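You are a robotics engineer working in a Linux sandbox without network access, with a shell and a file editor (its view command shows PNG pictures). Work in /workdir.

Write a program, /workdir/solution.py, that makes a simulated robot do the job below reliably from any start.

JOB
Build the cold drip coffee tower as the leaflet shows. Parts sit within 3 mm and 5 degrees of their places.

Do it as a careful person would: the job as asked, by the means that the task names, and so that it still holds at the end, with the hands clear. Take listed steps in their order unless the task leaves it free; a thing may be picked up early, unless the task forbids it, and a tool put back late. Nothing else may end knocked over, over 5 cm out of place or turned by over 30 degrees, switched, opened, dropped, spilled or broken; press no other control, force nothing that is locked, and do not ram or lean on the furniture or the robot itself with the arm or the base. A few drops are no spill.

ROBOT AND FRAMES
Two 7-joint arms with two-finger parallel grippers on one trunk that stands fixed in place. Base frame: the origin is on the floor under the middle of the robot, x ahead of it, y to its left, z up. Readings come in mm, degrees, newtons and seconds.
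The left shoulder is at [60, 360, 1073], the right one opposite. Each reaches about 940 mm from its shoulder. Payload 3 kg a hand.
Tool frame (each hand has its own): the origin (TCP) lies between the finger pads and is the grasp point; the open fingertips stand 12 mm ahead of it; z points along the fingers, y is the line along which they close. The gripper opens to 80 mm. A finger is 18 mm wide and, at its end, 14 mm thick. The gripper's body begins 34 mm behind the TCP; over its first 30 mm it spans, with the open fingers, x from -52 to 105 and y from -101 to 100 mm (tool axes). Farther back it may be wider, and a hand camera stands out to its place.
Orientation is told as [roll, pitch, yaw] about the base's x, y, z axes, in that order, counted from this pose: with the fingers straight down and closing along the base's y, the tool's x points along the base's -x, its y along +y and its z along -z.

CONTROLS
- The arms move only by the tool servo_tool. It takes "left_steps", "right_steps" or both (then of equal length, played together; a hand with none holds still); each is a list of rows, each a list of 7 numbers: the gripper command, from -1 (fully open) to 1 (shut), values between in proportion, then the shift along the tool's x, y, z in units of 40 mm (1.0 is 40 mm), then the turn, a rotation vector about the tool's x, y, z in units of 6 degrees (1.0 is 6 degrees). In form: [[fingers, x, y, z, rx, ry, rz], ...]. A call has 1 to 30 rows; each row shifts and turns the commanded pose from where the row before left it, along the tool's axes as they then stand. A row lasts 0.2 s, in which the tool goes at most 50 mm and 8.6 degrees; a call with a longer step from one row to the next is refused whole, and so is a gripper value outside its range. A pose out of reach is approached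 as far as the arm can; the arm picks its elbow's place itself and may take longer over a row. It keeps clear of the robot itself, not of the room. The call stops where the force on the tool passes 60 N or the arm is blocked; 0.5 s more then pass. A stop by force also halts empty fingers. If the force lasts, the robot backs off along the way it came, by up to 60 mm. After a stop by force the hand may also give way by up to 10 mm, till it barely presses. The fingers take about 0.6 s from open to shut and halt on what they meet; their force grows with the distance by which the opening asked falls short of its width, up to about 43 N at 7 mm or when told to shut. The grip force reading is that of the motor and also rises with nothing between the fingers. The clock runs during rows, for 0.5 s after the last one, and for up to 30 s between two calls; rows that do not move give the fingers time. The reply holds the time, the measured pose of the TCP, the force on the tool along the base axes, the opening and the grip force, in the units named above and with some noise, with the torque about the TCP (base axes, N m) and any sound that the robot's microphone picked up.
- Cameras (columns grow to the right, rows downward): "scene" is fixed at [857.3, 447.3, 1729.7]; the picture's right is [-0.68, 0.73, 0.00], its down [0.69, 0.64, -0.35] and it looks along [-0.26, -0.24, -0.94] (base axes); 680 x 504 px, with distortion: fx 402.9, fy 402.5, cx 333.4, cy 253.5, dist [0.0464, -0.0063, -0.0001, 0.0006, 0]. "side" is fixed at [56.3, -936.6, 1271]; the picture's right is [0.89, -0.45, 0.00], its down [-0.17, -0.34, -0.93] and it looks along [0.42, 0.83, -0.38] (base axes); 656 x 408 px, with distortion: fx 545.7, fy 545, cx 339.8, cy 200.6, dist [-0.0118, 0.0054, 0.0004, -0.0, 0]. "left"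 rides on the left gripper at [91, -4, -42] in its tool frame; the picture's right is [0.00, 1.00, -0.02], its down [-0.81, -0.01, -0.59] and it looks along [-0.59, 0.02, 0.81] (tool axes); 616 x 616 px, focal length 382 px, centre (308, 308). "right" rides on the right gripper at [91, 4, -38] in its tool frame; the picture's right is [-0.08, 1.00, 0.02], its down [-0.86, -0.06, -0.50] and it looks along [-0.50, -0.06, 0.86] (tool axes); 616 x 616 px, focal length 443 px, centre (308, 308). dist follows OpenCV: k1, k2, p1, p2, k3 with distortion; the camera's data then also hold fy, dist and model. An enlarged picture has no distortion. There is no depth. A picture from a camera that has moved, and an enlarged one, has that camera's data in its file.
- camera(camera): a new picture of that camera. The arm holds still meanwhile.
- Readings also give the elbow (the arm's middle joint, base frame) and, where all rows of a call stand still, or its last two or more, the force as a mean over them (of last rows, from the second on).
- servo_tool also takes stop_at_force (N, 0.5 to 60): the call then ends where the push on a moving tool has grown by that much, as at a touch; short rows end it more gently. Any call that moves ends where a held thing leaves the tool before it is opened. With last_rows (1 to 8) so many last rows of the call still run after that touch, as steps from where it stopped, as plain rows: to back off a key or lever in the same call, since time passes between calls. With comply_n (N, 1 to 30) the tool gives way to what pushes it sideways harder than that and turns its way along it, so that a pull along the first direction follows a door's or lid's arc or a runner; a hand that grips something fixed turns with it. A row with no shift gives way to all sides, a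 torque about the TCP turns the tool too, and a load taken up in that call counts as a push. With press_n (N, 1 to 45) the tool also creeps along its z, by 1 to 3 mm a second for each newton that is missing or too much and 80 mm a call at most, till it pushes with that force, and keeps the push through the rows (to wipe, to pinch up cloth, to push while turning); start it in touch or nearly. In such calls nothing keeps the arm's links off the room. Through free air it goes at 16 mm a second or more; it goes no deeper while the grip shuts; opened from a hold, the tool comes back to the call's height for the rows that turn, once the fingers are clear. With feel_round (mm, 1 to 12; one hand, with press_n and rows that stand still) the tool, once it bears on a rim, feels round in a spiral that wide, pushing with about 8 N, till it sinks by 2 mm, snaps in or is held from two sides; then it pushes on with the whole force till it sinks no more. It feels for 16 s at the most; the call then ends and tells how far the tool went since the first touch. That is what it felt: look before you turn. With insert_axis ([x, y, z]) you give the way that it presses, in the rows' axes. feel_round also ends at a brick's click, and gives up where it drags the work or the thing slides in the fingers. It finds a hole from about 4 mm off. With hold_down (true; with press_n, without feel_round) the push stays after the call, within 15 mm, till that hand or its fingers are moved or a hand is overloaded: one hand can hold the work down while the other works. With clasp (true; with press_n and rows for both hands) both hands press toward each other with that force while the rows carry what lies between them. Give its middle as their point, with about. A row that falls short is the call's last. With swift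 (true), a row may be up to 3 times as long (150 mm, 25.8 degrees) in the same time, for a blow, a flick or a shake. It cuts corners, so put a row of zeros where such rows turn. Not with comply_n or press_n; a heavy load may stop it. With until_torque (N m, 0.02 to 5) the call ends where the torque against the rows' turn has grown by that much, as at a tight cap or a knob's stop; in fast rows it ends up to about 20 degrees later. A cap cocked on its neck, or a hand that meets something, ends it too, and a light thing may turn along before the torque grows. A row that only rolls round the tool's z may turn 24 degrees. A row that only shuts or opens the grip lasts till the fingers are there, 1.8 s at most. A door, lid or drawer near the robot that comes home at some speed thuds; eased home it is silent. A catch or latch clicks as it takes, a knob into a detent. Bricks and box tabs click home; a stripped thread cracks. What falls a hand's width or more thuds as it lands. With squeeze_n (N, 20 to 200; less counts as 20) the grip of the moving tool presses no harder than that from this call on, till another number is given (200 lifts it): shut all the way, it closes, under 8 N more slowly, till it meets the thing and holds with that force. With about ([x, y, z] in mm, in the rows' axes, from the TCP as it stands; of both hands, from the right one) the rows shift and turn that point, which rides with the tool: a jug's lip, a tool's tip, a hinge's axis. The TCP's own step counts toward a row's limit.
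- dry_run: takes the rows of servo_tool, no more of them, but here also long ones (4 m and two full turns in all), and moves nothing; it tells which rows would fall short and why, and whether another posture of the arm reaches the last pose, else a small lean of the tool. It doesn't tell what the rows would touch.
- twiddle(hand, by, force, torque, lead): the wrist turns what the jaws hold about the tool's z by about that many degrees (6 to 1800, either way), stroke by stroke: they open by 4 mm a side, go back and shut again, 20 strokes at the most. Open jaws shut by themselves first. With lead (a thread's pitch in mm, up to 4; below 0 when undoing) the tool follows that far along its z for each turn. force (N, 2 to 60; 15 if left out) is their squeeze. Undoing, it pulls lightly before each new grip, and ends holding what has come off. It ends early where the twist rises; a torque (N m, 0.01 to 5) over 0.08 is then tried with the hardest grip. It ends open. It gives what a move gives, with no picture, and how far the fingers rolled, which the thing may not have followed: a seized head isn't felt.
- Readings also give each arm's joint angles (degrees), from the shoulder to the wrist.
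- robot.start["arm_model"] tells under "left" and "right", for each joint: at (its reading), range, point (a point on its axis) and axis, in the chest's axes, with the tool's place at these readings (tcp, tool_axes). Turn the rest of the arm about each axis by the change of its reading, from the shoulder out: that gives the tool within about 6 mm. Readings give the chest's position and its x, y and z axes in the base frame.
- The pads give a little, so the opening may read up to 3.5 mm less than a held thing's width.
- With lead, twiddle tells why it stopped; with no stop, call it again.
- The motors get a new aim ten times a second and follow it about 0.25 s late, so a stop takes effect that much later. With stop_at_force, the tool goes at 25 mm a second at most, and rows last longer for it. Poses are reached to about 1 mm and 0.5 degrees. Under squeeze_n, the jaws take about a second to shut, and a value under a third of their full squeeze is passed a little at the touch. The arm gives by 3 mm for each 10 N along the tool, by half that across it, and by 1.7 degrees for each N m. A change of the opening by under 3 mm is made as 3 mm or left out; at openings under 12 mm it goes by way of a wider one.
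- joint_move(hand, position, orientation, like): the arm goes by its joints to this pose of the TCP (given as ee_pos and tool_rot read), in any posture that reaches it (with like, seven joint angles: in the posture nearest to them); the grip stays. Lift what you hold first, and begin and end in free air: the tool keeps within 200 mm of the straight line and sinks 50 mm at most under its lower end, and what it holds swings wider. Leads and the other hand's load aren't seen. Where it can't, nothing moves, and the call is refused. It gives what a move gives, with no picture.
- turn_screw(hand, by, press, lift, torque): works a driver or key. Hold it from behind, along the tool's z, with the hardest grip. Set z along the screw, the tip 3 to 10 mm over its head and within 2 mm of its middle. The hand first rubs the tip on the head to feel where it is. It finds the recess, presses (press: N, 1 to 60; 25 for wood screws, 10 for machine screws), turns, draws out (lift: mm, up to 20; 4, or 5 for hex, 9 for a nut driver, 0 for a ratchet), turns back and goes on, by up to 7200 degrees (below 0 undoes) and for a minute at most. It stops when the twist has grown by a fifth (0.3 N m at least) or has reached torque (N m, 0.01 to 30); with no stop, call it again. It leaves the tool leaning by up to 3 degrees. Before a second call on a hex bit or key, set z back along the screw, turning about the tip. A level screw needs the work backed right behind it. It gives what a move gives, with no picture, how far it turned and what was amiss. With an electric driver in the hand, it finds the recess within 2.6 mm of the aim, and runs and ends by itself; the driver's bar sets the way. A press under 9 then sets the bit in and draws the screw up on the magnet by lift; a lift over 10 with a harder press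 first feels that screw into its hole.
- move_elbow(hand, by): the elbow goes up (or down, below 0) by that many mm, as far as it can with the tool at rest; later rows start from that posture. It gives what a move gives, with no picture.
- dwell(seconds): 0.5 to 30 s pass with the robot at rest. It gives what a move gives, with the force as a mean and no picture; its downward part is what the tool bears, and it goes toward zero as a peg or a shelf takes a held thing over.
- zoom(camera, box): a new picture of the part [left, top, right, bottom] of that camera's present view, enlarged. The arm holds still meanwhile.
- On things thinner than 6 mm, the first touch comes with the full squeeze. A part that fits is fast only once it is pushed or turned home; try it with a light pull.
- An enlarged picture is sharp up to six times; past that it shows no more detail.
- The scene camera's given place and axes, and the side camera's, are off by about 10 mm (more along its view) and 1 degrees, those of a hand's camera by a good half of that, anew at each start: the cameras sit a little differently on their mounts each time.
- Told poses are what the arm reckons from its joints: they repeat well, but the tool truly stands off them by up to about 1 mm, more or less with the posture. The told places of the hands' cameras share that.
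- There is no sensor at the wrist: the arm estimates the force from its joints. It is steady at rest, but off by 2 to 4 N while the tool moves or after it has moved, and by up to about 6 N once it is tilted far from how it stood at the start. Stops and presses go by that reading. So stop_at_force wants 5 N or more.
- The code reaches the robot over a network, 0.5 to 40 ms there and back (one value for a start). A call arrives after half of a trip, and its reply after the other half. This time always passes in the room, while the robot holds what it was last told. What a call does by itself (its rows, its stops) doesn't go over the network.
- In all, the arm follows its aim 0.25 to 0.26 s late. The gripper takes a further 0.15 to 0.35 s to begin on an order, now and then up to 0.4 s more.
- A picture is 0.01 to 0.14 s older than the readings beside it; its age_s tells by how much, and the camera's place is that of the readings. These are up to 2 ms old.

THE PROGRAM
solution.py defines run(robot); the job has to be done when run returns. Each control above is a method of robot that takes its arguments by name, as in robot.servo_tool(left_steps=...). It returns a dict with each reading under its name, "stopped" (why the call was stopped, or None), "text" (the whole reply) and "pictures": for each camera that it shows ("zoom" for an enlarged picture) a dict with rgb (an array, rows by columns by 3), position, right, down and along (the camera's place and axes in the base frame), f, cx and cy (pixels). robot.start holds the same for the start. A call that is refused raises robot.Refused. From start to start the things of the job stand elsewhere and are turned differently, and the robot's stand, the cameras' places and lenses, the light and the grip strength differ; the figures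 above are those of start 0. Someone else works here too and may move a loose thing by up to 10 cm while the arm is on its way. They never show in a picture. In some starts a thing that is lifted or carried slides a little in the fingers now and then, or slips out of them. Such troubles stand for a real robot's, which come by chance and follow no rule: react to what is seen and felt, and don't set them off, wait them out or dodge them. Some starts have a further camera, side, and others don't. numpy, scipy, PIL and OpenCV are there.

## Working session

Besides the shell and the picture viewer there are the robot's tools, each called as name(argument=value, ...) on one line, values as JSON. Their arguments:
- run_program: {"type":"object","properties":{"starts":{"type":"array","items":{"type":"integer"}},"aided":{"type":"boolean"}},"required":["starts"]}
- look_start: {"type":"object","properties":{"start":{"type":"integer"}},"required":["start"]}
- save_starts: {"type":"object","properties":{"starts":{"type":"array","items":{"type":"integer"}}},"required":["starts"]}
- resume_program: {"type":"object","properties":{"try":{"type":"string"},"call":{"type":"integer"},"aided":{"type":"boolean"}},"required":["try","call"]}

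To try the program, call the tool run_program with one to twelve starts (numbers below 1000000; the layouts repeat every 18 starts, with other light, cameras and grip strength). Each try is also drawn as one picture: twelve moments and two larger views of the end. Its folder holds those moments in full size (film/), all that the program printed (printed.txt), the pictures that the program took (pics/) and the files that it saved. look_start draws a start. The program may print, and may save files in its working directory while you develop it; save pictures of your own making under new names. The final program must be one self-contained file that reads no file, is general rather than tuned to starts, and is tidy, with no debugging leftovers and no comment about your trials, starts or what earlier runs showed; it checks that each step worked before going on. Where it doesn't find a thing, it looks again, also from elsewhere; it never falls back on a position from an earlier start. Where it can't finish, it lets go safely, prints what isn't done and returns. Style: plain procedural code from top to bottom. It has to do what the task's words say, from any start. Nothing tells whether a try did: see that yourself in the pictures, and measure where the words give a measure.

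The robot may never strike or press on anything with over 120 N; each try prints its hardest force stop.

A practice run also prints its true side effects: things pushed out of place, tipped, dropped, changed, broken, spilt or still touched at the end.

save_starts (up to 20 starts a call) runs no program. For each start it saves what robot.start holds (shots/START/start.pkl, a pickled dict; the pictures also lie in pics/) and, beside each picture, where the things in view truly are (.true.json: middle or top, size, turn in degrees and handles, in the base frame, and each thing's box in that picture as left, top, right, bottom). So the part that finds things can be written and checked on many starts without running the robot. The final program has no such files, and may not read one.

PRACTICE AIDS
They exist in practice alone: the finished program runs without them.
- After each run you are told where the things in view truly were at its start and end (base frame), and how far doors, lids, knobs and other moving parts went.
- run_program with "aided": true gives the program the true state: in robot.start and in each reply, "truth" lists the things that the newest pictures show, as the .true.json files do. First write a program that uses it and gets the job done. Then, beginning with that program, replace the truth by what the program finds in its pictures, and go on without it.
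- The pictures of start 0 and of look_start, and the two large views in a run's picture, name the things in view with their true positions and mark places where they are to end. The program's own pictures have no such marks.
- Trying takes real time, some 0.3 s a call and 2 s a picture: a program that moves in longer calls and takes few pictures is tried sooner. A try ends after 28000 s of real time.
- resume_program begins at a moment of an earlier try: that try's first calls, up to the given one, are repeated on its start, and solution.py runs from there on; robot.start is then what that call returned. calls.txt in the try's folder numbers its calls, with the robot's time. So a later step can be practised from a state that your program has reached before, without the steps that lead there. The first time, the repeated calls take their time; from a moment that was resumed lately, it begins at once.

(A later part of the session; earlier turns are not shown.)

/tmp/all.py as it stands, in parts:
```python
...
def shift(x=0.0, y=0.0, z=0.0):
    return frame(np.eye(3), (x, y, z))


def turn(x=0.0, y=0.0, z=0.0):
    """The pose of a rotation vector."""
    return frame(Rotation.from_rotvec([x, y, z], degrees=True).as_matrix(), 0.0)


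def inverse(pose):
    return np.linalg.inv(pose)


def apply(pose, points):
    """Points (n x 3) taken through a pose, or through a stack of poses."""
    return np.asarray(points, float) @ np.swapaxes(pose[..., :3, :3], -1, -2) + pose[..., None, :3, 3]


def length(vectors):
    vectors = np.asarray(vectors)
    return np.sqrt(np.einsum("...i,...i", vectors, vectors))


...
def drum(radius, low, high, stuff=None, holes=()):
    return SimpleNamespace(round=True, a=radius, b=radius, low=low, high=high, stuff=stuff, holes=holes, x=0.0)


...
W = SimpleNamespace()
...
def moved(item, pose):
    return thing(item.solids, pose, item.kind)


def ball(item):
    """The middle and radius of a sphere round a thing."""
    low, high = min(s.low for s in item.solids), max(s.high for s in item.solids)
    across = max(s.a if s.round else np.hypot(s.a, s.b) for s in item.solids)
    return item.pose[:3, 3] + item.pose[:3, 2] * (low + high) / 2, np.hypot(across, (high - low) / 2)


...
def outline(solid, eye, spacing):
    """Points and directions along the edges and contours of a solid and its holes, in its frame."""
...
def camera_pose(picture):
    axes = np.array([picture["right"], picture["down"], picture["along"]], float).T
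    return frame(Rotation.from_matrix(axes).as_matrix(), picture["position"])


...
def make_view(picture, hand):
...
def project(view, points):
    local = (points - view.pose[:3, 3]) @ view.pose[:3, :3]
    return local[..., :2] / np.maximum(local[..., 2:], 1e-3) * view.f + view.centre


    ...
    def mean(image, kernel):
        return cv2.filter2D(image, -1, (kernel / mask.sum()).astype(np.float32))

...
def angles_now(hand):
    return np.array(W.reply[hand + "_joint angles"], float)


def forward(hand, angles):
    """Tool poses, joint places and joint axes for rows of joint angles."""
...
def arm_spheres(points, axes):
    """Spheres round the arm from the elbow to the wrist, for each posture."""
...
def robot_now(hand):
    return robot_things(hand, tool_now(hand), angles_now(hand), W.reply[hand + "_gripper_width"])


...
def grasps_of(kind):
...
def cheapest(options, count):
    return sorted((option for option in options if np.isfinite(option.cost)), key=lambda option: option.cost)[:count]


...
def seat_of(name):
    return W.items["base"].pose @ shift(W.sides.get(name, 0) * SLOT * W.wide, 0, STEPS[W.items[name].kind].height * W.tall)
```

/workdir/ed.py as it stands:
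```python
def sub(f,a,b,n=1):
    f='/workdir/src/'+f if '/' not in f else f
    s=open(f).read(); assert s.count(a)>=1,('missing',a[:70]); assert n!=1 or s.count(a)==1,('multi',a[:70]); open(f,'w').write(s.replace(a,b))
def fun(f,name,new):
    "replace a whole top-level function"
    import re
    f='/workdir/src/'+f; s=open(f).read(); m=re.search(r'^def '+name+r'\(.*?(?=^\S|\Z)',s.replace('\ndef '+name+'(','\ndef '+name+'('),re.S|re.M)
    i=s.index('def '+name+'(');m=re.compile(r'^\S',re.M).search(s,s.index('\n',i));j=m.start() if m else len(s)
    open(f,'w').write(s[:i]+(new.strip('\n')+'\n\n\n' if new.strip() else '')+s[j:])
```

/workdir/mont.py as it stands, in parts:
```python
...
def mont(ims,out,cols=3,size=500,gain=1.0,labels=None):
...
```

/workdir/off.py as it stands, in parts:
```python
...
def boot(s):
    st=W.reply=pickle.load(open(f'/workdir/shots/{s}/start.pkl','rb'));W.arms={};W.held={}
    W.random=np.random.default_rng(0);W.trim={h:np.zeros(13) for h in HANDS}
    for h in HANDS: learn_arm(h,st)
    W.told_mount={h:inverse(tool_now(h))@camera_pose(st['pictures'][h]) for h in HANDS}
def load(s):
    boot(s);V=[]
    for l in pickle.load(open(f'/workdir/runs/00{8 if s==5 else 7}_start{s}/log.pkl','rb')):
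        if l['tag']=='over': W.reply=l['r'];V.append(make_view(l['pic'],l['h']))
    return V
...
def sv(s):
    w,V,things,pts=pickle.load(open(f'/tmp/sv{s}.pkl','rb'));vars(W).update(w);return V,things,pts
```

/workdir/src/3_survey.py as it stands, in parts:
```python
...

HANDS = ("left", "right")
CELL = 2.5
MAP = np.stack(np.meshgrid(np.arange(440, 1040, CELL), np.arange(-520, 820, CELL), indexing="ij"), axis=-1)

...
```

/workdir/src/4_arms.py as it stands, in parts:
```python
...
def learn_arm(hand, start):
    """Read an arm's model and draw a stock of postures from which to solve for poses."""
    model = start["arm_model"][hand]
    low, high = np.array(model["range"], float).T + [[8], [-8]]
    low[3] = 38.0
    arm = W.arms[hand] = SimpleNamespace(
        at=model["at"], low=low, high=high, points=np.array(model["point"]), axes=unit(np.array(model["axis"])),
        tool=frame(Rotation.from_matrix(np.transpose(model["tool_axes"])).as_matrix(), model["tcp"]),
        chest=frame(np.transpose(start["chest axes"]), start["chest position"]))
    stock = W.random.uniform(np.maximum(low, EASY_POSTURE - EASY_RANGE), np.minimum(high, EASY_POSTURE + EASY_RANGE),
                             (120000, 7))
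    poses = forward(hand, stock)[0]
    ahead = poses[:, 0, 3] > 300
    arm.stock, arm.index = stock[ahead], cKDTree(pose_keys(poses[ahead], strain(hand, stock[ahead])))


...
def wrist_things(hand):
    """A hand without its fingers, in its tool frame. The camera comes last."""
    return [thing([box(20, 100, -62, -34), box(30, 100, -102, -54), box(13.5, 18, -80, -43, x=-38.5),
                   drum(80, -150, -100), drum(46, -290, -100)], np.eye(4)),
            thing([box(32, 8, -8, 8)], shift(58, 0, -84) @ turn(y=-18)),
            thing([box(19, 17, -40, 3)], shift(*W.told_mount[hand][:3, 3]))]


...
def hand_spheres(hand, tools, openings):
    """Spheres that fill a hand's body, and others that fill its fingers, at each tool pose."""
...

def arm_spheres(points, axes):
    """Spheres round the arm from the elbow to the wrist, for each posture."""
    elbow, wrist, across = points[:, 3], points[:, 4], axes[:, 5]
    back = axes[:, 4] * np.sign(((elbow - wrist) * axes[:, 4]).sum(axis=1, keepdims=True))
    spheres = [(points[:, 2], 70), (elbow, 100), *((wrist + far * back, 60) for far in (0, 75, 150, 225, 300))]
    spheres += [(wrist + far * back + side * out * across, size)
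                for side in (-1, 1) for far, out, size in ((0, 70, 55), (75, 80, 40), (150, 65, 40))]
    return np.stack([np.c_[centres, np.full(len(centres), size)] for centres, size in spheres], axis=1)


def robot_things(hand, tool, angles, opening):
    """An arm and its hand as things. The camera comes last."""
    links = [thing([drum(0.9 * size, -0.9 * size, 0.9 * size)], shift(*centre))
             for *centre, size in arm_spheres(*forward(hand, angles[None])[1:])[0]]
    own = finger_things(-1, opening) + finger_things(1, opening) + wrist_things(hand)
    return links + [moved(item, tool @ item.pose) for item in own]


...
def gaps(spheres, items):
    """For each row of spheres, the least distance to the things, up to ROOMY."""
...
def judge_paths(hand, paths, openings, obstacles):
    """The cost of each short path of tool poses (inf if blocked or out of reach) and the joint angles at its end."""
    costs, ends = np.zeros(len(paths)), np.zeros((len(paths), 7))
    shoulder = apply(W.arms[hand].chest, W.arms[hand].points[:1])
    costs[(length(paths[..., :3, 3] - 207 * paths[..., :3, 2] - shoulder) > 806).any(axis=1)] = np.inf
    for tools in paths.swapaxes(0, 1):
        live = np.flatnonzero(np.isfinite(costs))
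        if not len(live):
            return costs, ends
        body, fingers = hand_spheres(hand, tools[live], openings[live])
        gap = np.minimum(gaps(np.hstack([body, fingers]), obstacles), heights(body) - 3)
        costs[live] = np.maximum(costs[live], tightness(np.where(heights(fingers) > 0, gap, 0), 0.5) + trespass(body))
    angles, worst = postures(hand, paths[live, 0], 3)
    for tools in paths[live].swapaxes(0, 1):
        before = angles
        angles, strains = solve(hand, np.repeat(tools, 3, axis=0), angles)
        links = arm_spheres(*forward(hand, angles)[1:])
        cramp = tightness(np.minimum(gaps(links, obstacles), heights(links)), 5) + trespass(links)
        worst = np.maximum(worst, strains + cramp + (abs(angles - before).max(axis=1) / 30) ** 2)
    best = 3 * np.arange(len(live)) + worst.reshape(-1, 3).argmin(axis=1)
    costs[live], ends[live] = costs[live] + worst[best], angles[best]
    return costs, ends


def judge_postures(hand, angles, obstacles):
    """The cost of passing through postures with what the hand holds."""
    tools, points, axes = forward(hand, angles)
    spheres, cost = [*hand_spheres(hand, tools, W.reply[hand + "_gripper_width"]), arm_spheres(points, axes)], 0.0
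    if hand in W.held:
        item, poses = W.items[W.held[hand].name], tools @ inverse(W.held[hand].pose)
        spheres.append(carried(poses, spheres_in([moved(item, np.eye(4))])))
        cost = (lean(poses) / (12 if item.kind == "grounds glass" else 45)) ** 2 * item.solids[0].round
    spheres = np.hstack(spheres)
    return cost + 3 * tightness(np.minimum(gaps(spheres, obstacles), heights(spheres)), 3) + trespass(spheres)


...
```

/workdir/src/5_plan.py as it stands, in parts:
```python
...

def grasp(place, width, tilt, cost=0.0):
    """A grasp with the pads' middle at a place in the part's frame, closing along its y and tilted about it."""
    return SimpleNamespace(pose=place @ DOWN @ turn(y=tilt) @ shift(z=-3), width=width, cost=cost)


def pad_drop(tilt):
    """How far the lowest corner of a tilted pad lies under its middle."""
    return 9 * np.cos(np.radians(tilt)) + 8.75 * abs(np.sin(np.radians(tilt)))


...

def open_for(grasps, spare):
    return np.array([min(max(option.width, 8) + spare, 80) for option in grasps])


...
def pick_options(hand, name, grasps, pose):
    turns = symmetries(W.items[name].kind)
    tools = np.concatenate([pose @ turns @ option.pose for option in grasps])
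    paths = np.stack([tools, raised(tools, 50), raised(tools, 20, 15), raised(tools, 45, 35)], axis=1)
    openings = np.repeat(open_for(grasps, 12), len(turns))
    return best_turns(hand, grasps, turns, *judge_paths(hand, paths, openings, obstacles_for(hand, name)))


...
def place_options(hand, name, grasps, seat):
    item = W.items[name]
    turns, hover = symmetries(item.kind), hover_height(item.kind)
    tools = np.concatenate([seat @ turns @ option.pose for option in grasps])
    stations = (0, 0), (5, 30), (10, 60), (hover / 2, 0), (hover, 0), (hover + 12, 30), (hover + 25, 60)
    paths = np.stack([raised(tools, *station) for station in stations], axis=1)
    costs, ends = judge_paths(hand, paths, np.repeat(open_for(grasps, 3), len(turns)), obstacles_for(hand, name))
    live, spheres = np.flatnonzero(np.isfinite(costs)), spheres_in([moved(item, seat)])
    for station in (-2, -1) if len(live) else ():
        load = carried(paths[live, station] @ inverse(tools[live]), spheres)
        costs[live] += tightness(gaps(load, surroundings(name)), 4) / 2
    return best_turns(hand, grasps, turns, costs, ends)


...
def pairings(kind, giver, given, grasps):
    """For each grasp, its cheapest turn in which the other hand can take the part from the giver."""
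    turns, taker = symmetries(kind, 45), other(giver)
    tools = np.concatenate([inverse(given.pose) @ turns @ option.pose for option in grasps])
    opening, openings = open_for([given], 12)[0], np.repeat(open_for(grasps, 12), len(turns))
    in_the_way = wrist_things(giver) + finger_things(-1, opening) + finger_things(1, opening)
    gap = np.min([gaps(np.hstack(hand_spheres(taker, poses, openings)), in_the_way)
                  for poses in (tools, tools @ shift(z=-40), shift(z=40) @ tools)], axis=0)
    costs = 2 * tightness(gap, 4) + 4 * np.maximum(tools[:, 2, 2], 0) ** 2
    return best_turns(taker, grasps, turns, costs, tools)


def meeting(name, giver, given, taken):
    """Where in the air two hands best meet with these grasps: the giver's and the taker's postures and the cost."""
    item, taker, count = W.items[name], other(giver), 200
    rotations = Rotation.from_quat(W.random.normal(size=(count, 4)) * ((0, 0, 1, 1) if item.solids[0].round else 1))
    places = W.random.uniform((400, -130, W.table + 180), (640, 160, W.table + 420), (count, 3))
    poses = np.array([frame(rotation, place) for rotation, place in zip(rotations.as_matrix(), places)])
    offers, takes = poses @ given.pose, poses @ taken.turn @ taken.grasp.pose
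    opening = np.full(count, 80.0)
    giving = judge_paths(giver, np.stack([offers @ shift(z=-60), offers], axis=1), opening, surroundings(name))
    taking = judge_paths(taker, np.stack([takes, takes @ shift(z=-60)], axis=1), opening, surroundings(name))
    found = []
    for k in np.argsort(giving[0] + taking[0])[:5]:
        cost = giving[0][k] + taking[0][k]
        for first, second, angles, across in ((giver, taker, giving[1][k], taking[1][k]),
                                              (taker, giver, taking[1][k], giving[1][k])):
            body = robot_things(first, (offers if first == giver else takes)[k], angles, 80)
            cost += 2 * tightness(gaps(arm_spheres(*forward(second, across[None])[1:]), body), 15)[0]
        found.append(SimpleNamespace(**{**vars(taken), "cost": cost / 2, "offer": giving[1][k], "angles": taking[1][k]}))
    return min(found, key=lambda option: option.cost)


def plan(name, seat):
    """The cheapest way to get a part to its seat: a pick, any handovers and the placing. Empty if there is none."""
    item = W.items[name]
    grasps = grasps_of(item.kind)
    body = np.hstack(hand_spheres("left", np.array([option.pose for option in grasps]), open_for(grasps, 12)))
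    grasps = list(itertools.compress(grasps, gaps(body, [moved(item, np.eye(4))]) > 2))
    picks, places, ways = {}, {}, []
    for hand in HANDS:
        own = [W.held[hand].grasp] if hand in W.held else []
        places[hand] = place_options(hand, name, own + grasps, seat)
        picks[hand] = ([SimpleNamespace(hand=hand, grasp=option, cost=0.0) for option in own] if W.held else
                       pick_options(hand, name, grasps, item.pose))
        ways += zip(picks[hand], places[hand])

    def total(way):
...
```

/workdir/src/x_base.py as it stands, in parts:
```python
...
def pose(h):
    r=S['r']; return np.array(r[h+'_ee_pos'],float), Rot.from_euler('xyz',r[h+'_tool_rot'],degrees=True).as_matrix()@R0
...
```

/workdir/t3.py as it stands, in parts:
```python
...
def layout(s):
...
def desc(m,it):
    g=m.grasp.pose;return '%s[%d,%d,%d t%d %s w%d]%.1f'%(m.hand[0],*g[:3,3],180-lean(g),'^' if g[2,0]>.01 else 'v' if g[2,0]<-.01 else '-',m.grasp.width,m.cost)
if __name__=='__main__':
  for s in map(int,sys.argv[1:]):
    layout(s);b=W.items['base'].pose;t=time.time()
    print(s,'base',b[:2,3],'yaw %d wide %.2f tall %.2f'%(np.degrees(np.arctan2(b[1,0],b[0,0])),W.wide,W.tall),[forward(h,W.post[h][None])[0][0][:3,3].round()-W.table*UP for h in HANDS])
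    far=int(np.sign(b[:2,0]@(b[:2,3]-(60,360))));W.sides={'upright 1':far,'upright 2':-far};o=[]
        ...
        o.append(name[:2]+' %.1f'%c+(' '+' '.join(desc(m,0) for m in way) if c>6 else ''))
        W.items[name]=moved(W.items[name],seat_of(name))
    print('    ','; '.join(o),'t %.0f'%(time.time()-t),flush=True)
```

```bash
cd /workdir
python3 - <<'EOF'
s=open('/workdir/t3.py').read()
s=s.replace("        W.items[name]=moved(W.items[name],seat_of(name))","""        if not way:
            G=grasps_of(W.items[name].kind);it=W.items[name]
            o.append('\\n      AT %s '%it.pose[:2,3].round()+' | '.join(' '.join(desc(m,0) for m in cheapest(f(h,name,G,p),2)) for f,p in((pick_options,it.pose),(place_options,seat_of(name))) for h in HANDS)+'\\n      ')
        W.items[name]=moved(W.items[name],seat_of(name))""").replace("c>6","c>9").replace(",[forward(h,W.post[h][None])[0][0][:3,3].round()-W.table*UP for h in HANDS])",")")
open('/workdir/t3.py','w').write(s)
EOF
export OMP_NUM_THREADS=1; (python3 t3.py 1 3 4 6 7 8 9 10 > /tmp/a.txt 2>&1 &  python3 t3.py 11 12 13 14 15 16 17 > /tmp/b.txt 2>&1; wait); cat /tmp/a.txt /tmp/b.txt
cat > t4.py <<'EOF'
from t3 import *
def plot():
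    im=np.full((480,960,3),200,np.uint8);P=lambda p:np.c_[(760-p[:,1])*.75,(1060-p[:,0])*.75].astype(np.int32)
    for it in W.fixtures[-1:]+list(W.items.values()):
        for so in it.solids:
            c=np.array(COLOURS.get(so.stuff,(1.6,1.6,1.6)))[::-1]*150
            cv2.fillConvexPoly(im,cv2.convexHull(P(apply(it.pose,outline(so,UP,3)[0]))),c.tolist())
        if it.kind: cv2.putText(im,it.kind[:2],tuple(P(ball(it)[0][None])[0].tolist()),0,.7,(0,0,255),2)
    return im
if __name__=='__main__':
    ims=[]
    for s in range(18): layout(s);ims.append(plot())
    mont(ims,'v/a.jpg',4,480,labels=[str(s) for s in range(18)])
EOF
python3 t4.py
```

```text
1 base [753. 113.] yaw -160 wide 0.90 tall 0.91
     up 3.2; up 3.9; ca inf ; 
      AT [705.  -4.] l[1,0,71 t30 ^ w42]0.6 l[0,0,71 t15 ^ w42]0.7 | r[0,0,71 t15 v w42]0.5 r[-1,0,71 t30 v w42]0.6 |  | 
      ; pa 4.4; gr 1.9; sh inf ; 
      AT [ 870. -133.]  | r[2,0,29 t45 ^ w7]4.8 | l[0,0,31 t15 v w7]4.7 l[0,0,31 t15 ^ w7]4.8 | r[0,0,31 t15 v w7]5.4 r[-1,0,30 t30 v w7]6.0
      ; da 2.6; wa 0.7; dr 1.9; ta 2.6 t 4
3 base [799. -36.] yaw -95 wide 1.06 tall 1.12
     up 4.9; up 3.1; ca 4.3; pa 5.3; gr 3.2; sh 5.2; da inf ; 
      AT [809. 125.]  |  | l[33,24,7 t89 - w15]1.8 l[-36,24,7 t89 - w15]1.9 | r[-1,0,15 t30 v w63]0.8 r[-38,0,15 t30 v w63]1.2
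      ; wa 0.5; dr 1.3; ta 2.5 t 3
4 base [724. 143.] yaw -87 wide 1.11 tall 1.10
     up 1.7; up 7.8; ca 4.0; pa inf ; 
      AT [887. 502.]  |  | l[34,25,7 t89 - w15]1.8 l[-36,26,7 t89 - w15]2.2 | r[-34,25,7 t89 - w15]2.1 r[-36,26,7 t89 - w15]2.2
      ; gr 2.6; sh 6.5; da 1.6; wa inf ; 
      AT [837. 177.]  |  | l[-1,0,86 t30 v w68]0.1 l[-2,0,86 t45 v w68]0.2 | r[-2,0,86 t45 v w68]0.4 r[2,0,86 t45 ^ w68]0.5
      ; dr 1.7; ta 2.5 t 5
6 base [622. 362.] yaw -175 wide 1.01 tall 1.04
     up 3.4; up 4.4; ca 4.1; pa 5.2; gr 1.7; sh 5.3; da 2.0; wa 0.6; dr 1.2; ta 1.8 t 5
7 base [724. -15.] yaw 106 wide 1.04 tall 1.07
     up 3.0; up 1.7; ca 4.9; pa 5.9; gr 1.6; sh 6.8; da 2.5; wa 0.4; dr 3.5; ta 1.9 t 3
8 base [714. 189.] yaw -95 wide 1.06 tall 1.00
     up 1.8; up 2.5; ca 5.2; pa 5.4; gr 2.4; sh 4.8; da 1.2; wa 0.3; dr inf ; 
      AT [837. 132.]  |  | l[-1,0,121 t30 v w12]0.8 l[-2,0,120 t45 v w12]0.9 | r[-2,0,120 t45 v w12]1.4 r[-2,0,120 t59 v w12]1.4
      ; ta 3.0 t 4
9 base [669.  73.] yaw 95 wide 0.85 tall 0.96
     up 1.5; up 1.4; ca inf ; 
      AT [ 766. -242.]  | r[0,0,75 t0 - w40]0.3 r[0,0,75 t15 v w40]0.4 |  | 
      ; pa 6.3; gr 2.1; sh 5.1; da 5.7; wa 0.3; dr 1.3; ta 2.5 t 4
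10 base [809. 100.] yaw -9 wide 0.89 tall 0.99
     up 11.6 l[9,0,64 t74 v w53]1.1 r[9,0,92 t104 ^ w53]2.1 l[10,0,66 t44 v w53]2.3 l[10,0,66 t44 v w53]3.1; up 3.8; ca inf ; 
      AT [ 696. -211.] l[-1,0,77 t30 v w42]0.8 l[1,0,77 t30 ^ w42]0.9 | r[0,0,78 t0 - w42]0.1 r[0,0,77 t15 ^ w42]0.2 |  | 
      ; pa 7.3; gr inf ; 
      AT [ 833. -192.]  | r[0,0,54 t15 v w48]0.6 r[-1,0,53 t30 v w48]0.6 | l[0,0,54 t0 - w48]3.0 l[0,0,54 t15 v w48]3.1 | 
      ; sh 5.6; da 1.8; wa 0.8; dr 1.8; ta 2.2 t 4
11 base [780. 151.] yaw -141 wide 0.90 tall 0.91
     up 1.6; up 6.8; ca inf ; 
      AT [854.  34.] l[2,0,70 t59 ^ w42]2.6 l[2,0,71 t45 ^ w42]2.8 | r[-1,0,72 t30 v w42]2.1 r[1,0,72 t30 ^ w42]2.4 |  | 
      ; pa 6.4; gr 1.7; sh 5.4; da 3.8; wa 0.4; dr 1.4; ta 2.9 t 4
12 base [768.  80.] yaw 91 wide 0.88 tall 0.87
     up 2.0; up 2.0; ca inf ; 
      AT [852. -55.]  | r[-1,0,69 t30 v w41]2.2 r[1,0,69 t30 ^ w41]3.1 |  | 
      ; pa inf ; 
      AT [893. 246.]  |  | l[61,0,15 t30 ^ w52]2.5 l[-62,0,15 t45 v w52]3.1 | r[61,0,15 t30 ^ w52]2.7 r[29,21,6 t89 - w12]3.2
      ; gr 2.6; sh 7.3; da inf ; 
      AT [664.  16.]  |  | l[0,0,15 t15 v w52]0.4 l[0,0,13 t0 - w52]0.5 | r[-1,0,15 t30 v w52]0.9 r[-32,0,15 t30 v w52]1.3
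      ; wa 0.7; dr 1.7; ta 2.6 t 4
13 base [789.  57.] yaw -87 wide 1.09 tall 1.09
     up 1.5; up 1.2; ca 4.2; pa 5.0; gr 4.9; sh 7.4; da inf ; 
      AT [870. 256.]  |  | l[-2,0,15 t45 v w65]1.3 l[-39,0,15 t30 v w65]1.5 | r[-34,25,7 t89 - w15]1.7 r[37,25,7 t89 - w15]1.8
      ; wa 0.6; dr 1.3; ta 2.9 t 4
14 base [709. 116.] yaw -69 wide 0.94 tall 0.89
     up 1.9; up inf ; 
      AT [848. 162.]  |  | l[0,0,184 t0 - w11]0.7 l[9,0,85 t74 ^ w56]0.8 | r[0,-1,184 t30 v w11]1.2 r[0,1,184 t30 ^ w11]1.2
      ; ca 6.8; pa inf ; 
      AT [608.  73.]  |  | l[65,0,15 t30 ^ w56]2.4 l[31,22,6 t89 - w12]2.5 | r[65,0,15 t30 ^ w56]2.8 r[-66,0,15 t45 v w56]3.3
      ; gr 2.1; sh 5.8; da 0.5; wa 0.3; dr 2.1; ta 2.4 t 4
15 base [710. 300.] yaw -86 wide 1.00 tall 1.04
     up 1.6; up 2.9; ca 5.7; pa inf ; 
      AT [816. 451.]  |  | l[31,23,7 t89 - w14]2.4 l[-70,0,15 t45 v w60]3.0 | r[-33,24,7 t89 - w14]2.8 r[-33,24,7 t89 - w14]3.0
      ; gr 1.5; sh 4.8; da 0.9; wa 0.4; dr 1.3; ta 2.0 t 4
16 base [770. 204.] yaw 10 wide 0.99 tall 1.13
     up 2.4; up 7.4; ca 4.2; pa 11.6 l[-33,0,15 t30 ^ w59]4.9 r[-74,24,7 t89 - w15]1.0 l[-32,23,7 t89 - w15]0.5 l[-32,23,7 t89 - w15]2.1; gr 2.2; sh inf ; 
      AT [ 889. -150.]  | r[-1,0,35 t30 v w7]1.2 r[1,0,35 t30 ^ w7]1.9 | l[0,0,35 t15 v w7]4.6 | 
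      ; da 0.8; wa 0.3; dr 1.4; ta 2.3 t 4
17 base [768.  26.] yaw 174 wide 1.01 tall 1.16
     up 2.0; up 2.0; ca 4.5; pa 4.7; gr 4.8; sh 5.6; da inf ; 
      AT [867. 226.]  |  | l[-1,0,15 t30 v w60]0.6 l[0,0,15 t15 v w60]0.7 | r[-1,0,15 t30 v w60]0.8 r[36,0,15 t30 ^ w60]1.2
      ; wa 0.5; dr 1.3; ta 2.4 t 4
```

View /workdir/v/a.jpg

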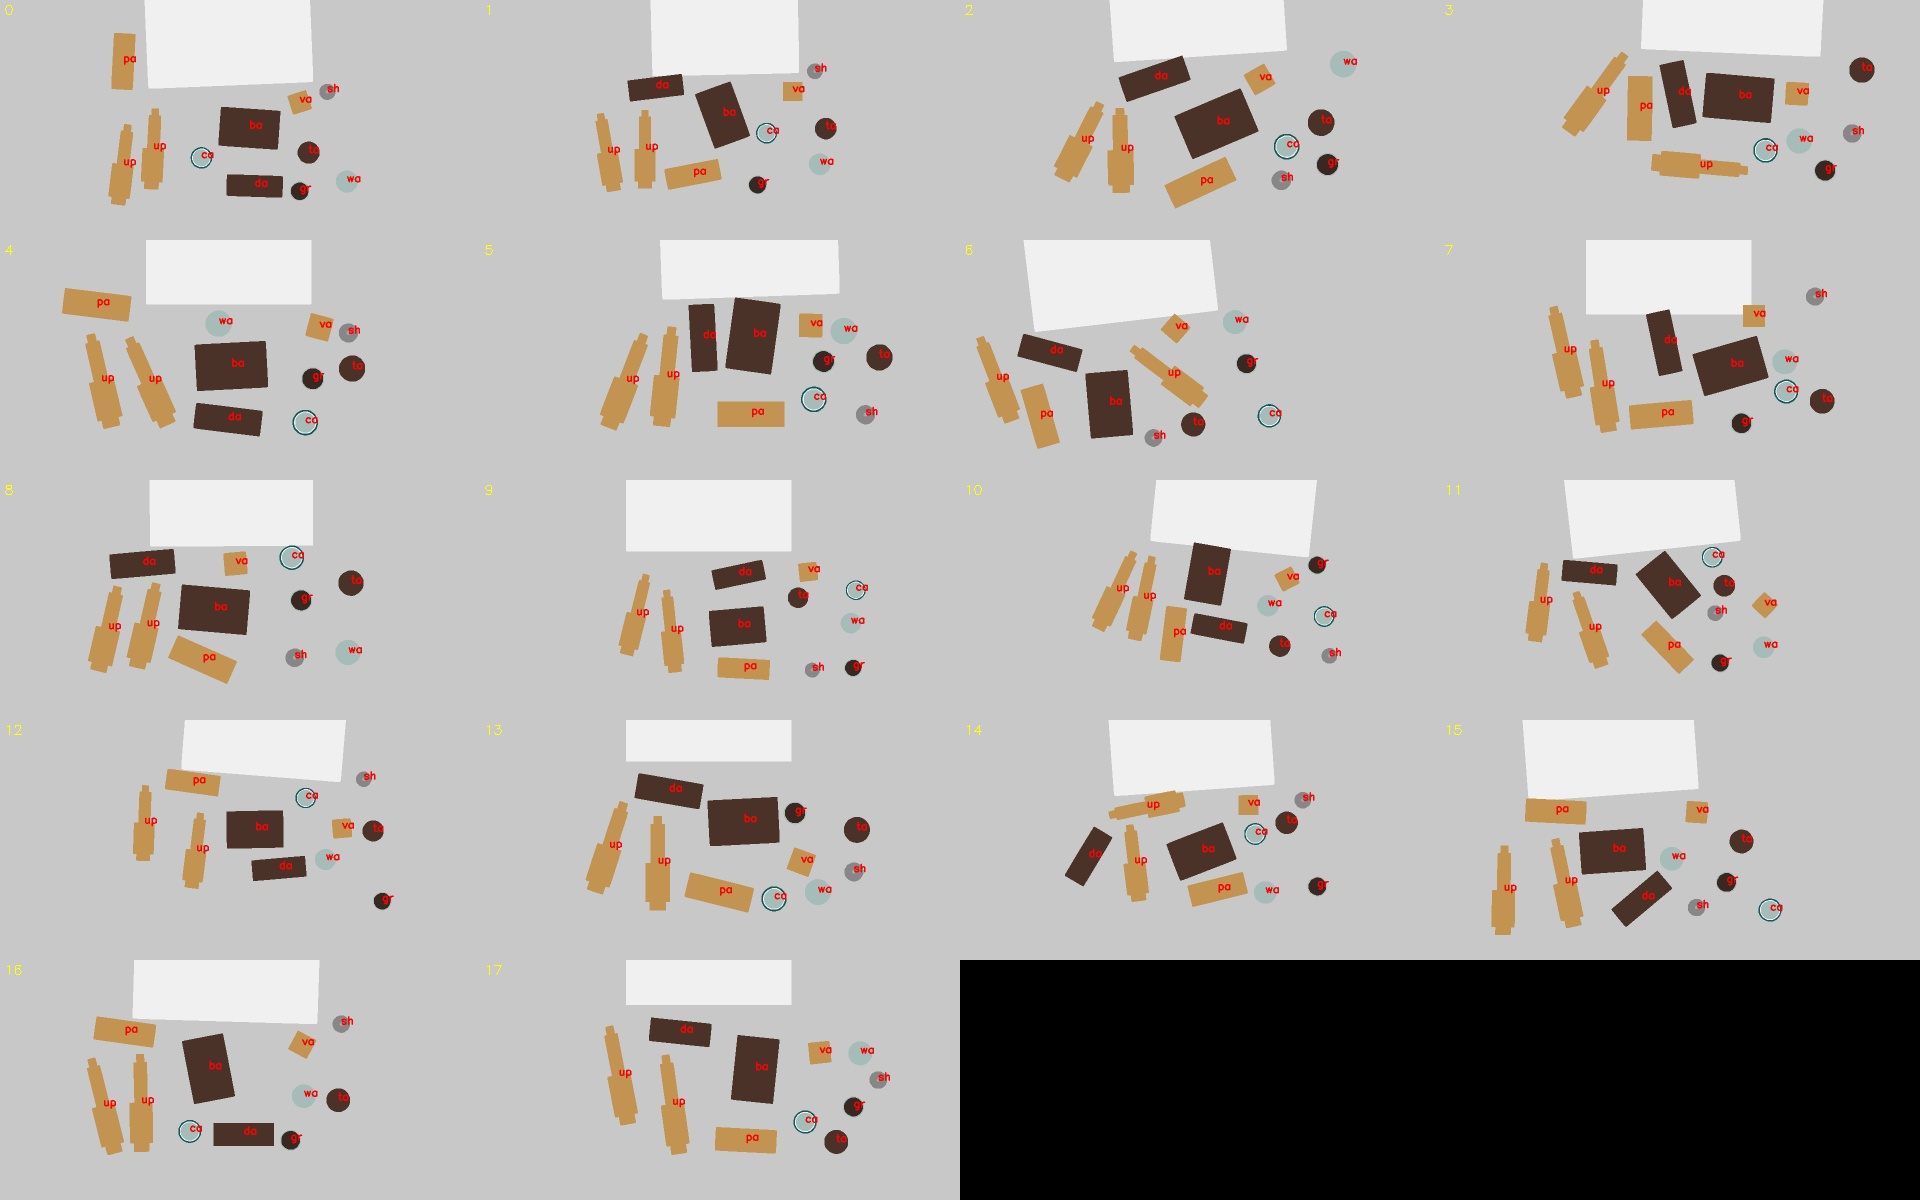

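```bash
cd /workdir && cat > t2.py <<'EOF'
from off import *
ims=[]
def over(pic,h,k=1,box=None):
    v=SimpleNamespace(pose=camera_pose(pic),f=pic['f'],centre=np.array([pic['cx'],pic['cy']])-.5) if isinstance(pic,dict) else pic
    rgb=pic['rgb'] if isinstance(pic,dict) else pic.rgb
    im=cv2.resize(np.clip(rgb[...,::-1]*1.6,0,255).astype(np.uint8),None,fx=k,fy=k,interpolation=cv2.INTER_CUBIC)
    P=[]
    for it in robot_now(h)[-9:]:
        for so in it.solids:
            for p in project(v,apply(it.pose,outline(so,apply(inverse(it.pose),[v.pose[:3,3]])[0],4)[0])): cv2.circle(im,tuple((p*k).astype(int).tolist()),1,(0,0,255),-1);P.append(p*k)
    for *c,r in arm_spheres(*forward(h,angles_now(h)[None])[1:])[0]:
        cv2.circle(im,tuple((project(v,np.array(c))*k).astype(int).clip(-5000,5000).tolist()),int(r*v.f*k/length(c-v.pose[:3,3])),(0,255,0),1)
    if k>2:
        c=np.mean(P,0).astype(int);im=im[max(c[1]-450,0):c[1]+350,max(c[0]-400,0):c[0]+400]
    ims.append(im)
sv(5);L=pickle.load(open('runs/008_start5/log.pkl','rb'))
for l in L[-2:]: W.reply=l['r'];over(make_view(l['pic'],'right'),'left',1.3)
for s in (0,):
    boot(s)
    over(W.reply['pictures']['side'],'right',3);over(W.reply['pictures']['side'],'left',4);over(W.reply['pictures']['scene'],'left',3);over(W.reply['pictures']['scene'],'right',4)
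mont(ims,'v/a.jpg',3,660)
EOF
python3 t2.py
```

```text
(no output)
```

View /workdir/v/a.jpg

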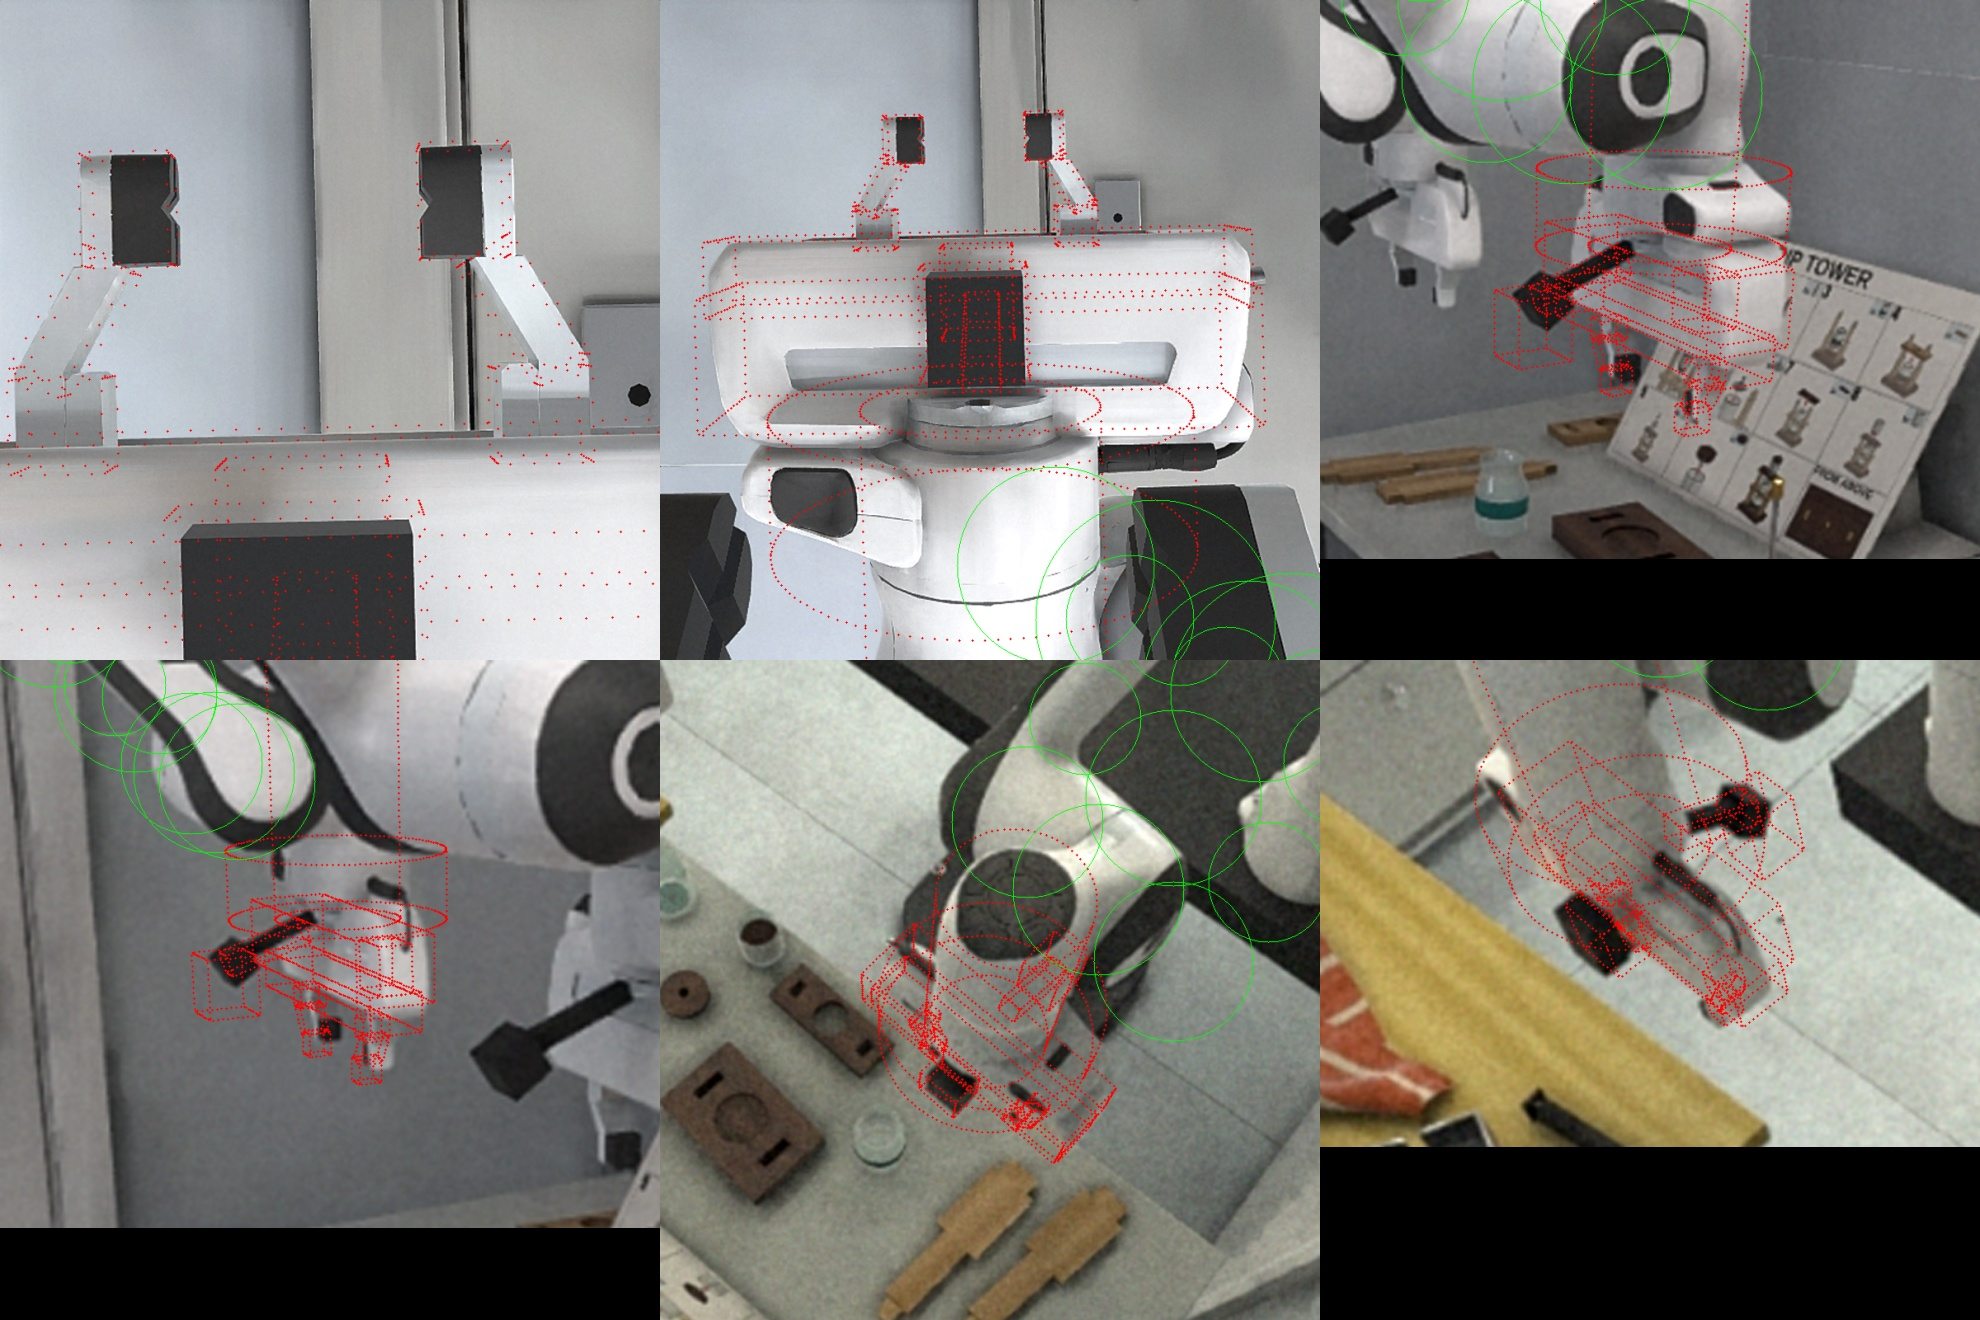

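```bash
cd /workdir
cat > /tmp/e.py <<'EOF'
import sys;sys.path.insert(0,'/workdir')
from ed import *
sub('4_arms.py','''box(30, 100, -102, -54), box(13.5, 18, -80, -43, x=-38.5),
                   drum(80, -150, -100), drum(46, -290, -100)]''','''box(31, 102, -142, -54), box(13.5, 18, -86, -43, x=-38.5),
                   drum(46, -290, -95)]''')
sub('4_arms.py','box(19, 17, -40, 3)','box(20, 17, -42, 0, x=2)')
sub('4_arms.py','''def arm_spheres(points, axes):
    """Spheres round the arm from the elbow to the wrist, for each posture."""
    elbow, wrist, across = points[:, 3], points[:, 4], axes[:, 5]''','''def arm_spheres(hand, angles):
    """Spheres round the arm from the elbow to the wrist, for each posture."""
    _, points, axes = forward(hand, angles)
    elbow, wrist, across = points[:, 3], points[:, 4], axes[:, 5] * SIDES[hand]''')
sub('4_arms.py','''    spheres += [(wrist + far * back + side * out * across, size)
                for side in (-1, 1) for far, out, size in ((0, 70, 55), (75, 80, 40), (150, 65, 40))]''','''    spheres += [(wrist + far * back + out * across, size) for far, out, size in ((0, 75, 58), (75, 85, 40), (150, 70, 40))]''')
sub('4_arms.py','arm_spheres(*forward(hand, angles[None])[1:])','arm_spheres(hand, angles[None])')
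sub('4_arms.py','arm_spheres(*forward(hand, angles)[1:])','arm_spheres(hand, angles)')
sub('4_arms.py','''    tools, points, axes = forward(hand, angles)
    spheres, cost = [*hand_spheres(hand, tools, W.reply[hand + "_gripper_width"]), arm_spheres(points, axes)], 0.0''','''    tools = forward(hand, angles)[0]
    spheres, cost = [*hand_spheres(hand, tools, W.reply[hand + "_gripper_width"]), arm_spheres(hand, angles)], 0.0''')
sub('5_plan.py','arm_spheres(*forward(second, across[None])[1:])','arm_spheres(second, across[None])')
sub('3_survey.py','HANDS = ("left", "right")\n','HANDS = ("left", "right")\nSIDES = {"left": 1, "right": -1}\n')
sub('4_arms.py','low[3] = 38.0','low[3] = 36.0')
fun('5_plan.py','grasps_of','''
def upright_grasps():
    """Across an upright as it lies on the table, or by its faces."""
    across = [grasp(shift(z=z * W.tall) @ turn(y=90) @ shift(z=pad_drop(tilt) + 1.2 - 6 * W.wide) @ turn(z=yaw),
                    width * W.wide, tilt, cost + (tilt / 50) ** 2)
              for z, width, cost in ((65, 60, 0.4), (95, 60, 0), (135, 34, 1), (195, 34, 3))
              for yaw in (0, 180) for tilt in SLANTS]
    return across + [grasp(shift(z=z * W.tall) @ turn(z=90), 12 * W.wide, tilt, cost)
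                     for z, cost in ((100, 0), (145, 0.5), (205, 1)) for tilt in TILTS[::2]]


def shelf_grasps(kind):
    """Across a shelf, from its hole to an end or a side, or by its faces."""
    hole, grasps = SHAPES[kind][0].holes[-1].a * W.wide, []
    for tilt in SLANTS:
        height, cost = pad_drop(tilt) + 1.2, (tilt / 50) ** 2
        grasps += [grasp(shift(x * W.wide, 0, height), 60 * W.wide, tilt, cost + abs(x) / 50) for x in (-68, -35, 0, 35, 68)]
        inner = np.sqrt(hole ** 2 - (8.75 / np.cos(np.radians(tilt))) ** 2)
        grasps += [grasp(turn(z=yaw) @ shift(0, side * (outer + inner) / 2, height), outer - inner, tilt, cost + 2.5)
                   for yaw, outer in ((90, 80 * W.wide), (0, 30 * W.wide)) for side in (-1, 1)]
    faces = ((73, 0, -30), (73, 0, 0), (73, 0, 30), (73, 23, 45), (-73, 23, 135),
             *itertools.product((-33, 33), (21,), (60, 90, 120)))
    return grasps + [grasp(shift(x * W.wide, y * W.wide, 7 * W.tall) @ turn(z=yaw) @ turn(y=90) @ turn(z=roll),
                           14 * W.tall, 0) for x, y, yaw in faces for roll in (-90, 90)]


def round_grasps(kind):
    if kind == "shower screen":
        return [grasp(shift(z=20 * W.tall + pad_drop(tilt) - abs(tilt) / 15), 8 * W.wide, tilt, (tilt / 30) ** 2)
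                for tilt in SLANTS]
    if kind == "tank lid":
        return [grasp(shift(z=7.5 * W.tall + pad_drop(tilt)), 62 * W.wide, tilt, (tilt / 70) ** 2) for tilt in TILTS]
    holds = {"carafe": ((76, 47), (30, 60)), "grounds glass": ((52, 54), (24, 54)),
             "water tank": ((76, 62), (40, 62)), "drip valve": ((118, 12), (65, 6))}[kind]
    return [grasp(shift(short * np.sign(tilt), 0, z * W.tall), width * W.wide, tilt, 0.5 * rank + short / 6)
            for rank, (z, width) in enumerate(holds) for tilt in TILTS
            for short in ((0, 2.5, 5) if kind == "carafe" and not rank and abs(tilt) > 40 else (0,))]


def grasps_of(item):
    """The grasps in which the open hand clears the part itself."""
    grasps = (upright_grasps() if item.kind == "upright" else
              shelf_grasps(item.kind) if item.kind.endswith("shelf") else round_grasps(item.kind))
    spheres = np.hstack(hand_spheres("left", np.array([option.pose for option in grasps]), open_for(grasps)))
    clear = gaps(spheres, [moved(item, np.eye(4))]) > 1.5
    return [option for option, free in zip(grasps, clear) if free and option.width < 76]
''')
sub('5_plan.py','''def grasp(place''','''SLANTS, TILTS = range(-45, 46, 15), range(-90, 91, 15)


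def grasp(place''')
sub('5_plan.py','def open_for(grasps, spare):','def open_for(grasps, spare=8):')
sub('5_plan.py','''    grasps = grasps_of(item.kind)
    body = np.hstack(hand_spheres("left", np.array([option.pose for option in grasps]), open_for(grasps, 12)))
    grasps = list(itertools.compress(grasps, gaps(body, [moved(item, np.eye(4))]) > 2))
''','''    grasps = grasps_of(item)
''')
sub('5_plan.py','open_for(grasps, 12)','open_for(grasps)',0)
sub('5_plan.py','open_for([given], 12)','open_for([given])')
sub('5_plan.py','np.repeat(open_for(grasps, 3), len(turns))','np.repeat(open_for(grasps, -2 if item.kind == "carafe" else 3), len(turns))')
sub('/workdir/t3.py','grasps_of(W.items[name].kind)','grasps_of(W.items[name])')
EOF
python3 /tmp/e.py; export OMP_NUM_THREADS=1; (python3 t3.py 0 1 2 3 4 5 6 7 8 > /tmp/a.txt 2>&1 &  python3 t3.py 9 10 11 12 13 14 15 16 17 > /tmp/b.txt 2>&1; wait); cat /tmp/a.txt /tmp/b.txt | sed 's/ base.*//' | tr -d '\n' | sed 's/  */ /g; s/ t [0-9]/\n/g'
```

```text
0 up 2.6; up 1.7; ca 4.8; pa 6.3; gr 1.6; sh 5.7; da 0.7; wa 0.5; dr 1.6; ta 2.2
1 up 2.5; up 3.3; ca 5.3; pa 4.4; gr 1.9; sh inf ; AT [ 870. -133.] | r[2,0,29 t45 ^ w7]4.6 | l[0,0,31 t15 v w7]4.7 l[0,0,31 t15 ^ w7]4.8 | r[0,0,31 t15 v w7]5.4 r[0,0,31 t15 ^ w7]6.0 ; da 2.6; wa 0.7; dr 1.9; ta 2.6
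2 up 1.6; up 1.4; ca 2.6; pa 5.6; gr 2.1; sh 5.0; da 1.8; wa 0.7; dr 2.1; ta 2.2
3 up 3.6; up 3.1; ca 3.8; pa 5.2; gr 3.2; sh 5.2; da 5.6; wa 0.5; dr 1.3; ta 2.5
4 up 1.7; up 6.8; ca 2.4; pa 6.6; gr 3.0; sh 6.4; da 1.7; wa inf ; AT [837. 177.] | | l[-1,0,86 t30 v w68]0.1 l[-2,0,86 t45 v w68]0.2 | r[-2,0,86 t45 v w68]0.4 r[2,0,86 t45 ^ w68]0.5 ; dr 1.7; ta 2.5
5 up 2.6; up 2.5; ca 4.7; pa 4.9; gr 4.4; sh 5.7; da 3.8; wa 0.7; dr 1.5; ta 2.4
6 up 3.4; up 5.1; ca 3.2; pa 5.4; gr 1.7; sh 5.3; da 1.2; wa 0.6; dr 1.2; ta 1.8
7 up 2.6; up 1.6; ca 2.7; pa 5.9; gr 1.6; sh 6.8; da 1.7; wa 0.4; dr 3.5; ta 1.9
8 up 1.6; up 2.5; ca 5.1; pa 5.4; gr 2.3; sh 4.8; da 1.1; wa 0.3; dr inf ; AT [837. 132.] | | l[-1,0,121 t30 v w12]0.8 l[-2,0,120 t45 v w12]0.9 | r[-2,0,120 t45 v w12]1.4 r[-2,0,120 t59 v w12]1.4 ; ta 3.0
9 up 1.4; up 1.3; ca 6.0; pa 6.2; gr 2.1; sh 5.1; da 5.6; wa 0.3; dr 1.3; ta 2.5
10 up 8.8; up 4.3; ca 6.1; pa 7.3; gr 16.1 r[0,0,54 t15 v w48]0.6 l[-3,0,23 t89 v w48]3.6 r[-3,0,51 t89 v w48]3.3 r[-3,0,51 t89 v w48]5.7; sh 5.6; da 1.7; wa 0.8; dr 1.9; ta 2.2
11 up 1.5; up 6.6; ca 6.8; pa 5.9; gr 1.7; sh 5.4; da 3.4; wa 0.4; dr 1.4; ta 2.9
12 up 1.8; up 1.8; ca 6.8; pa 8.1; gr 2.3; sh 7.0; da 3.7; wa 0.7; dr 1.7; ta 2.6
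13 up 1.4; up 1.2; ca 3.8; pa 5.0; gr 4.9; sh 7.2; da 3.8; wa 0.6; dr 1.3; ta 2.8
14 up 1.7; up 5.5; ca 4.7; pa 7.2; gr 2.0; sh 5.8; da 0.6; wa 0.3; dr 2.1; ta 2.3
15 up 1.4; up 3.2; ca 2.9; pa 7.8; gr 1.5; sh 4.8; da 0.9; wa 0.4; dr 1.3; ta 2.0
16 up 1.9; up 8.2; ca 3.2; pa 8.2; gr 2.2; sh inf ; AT [ 889. -150.] | r[-1,0,35 t30 v w7]1.2 r[1,0,35 t30 ^ w7]1.9 | l[0,0,35 t15 v w7]4.6 l[-1,0,35 t30 v w7]5.3 | ; da 0.8; wa 0.3; dr 1.4; ta 2.3
17 up 1.8; up 1.9; ca 3.6; pa 4.7; gr 4.7; sh 5.6; da 4.4; wa 0.5; dr 1.3; ta 2.4
```

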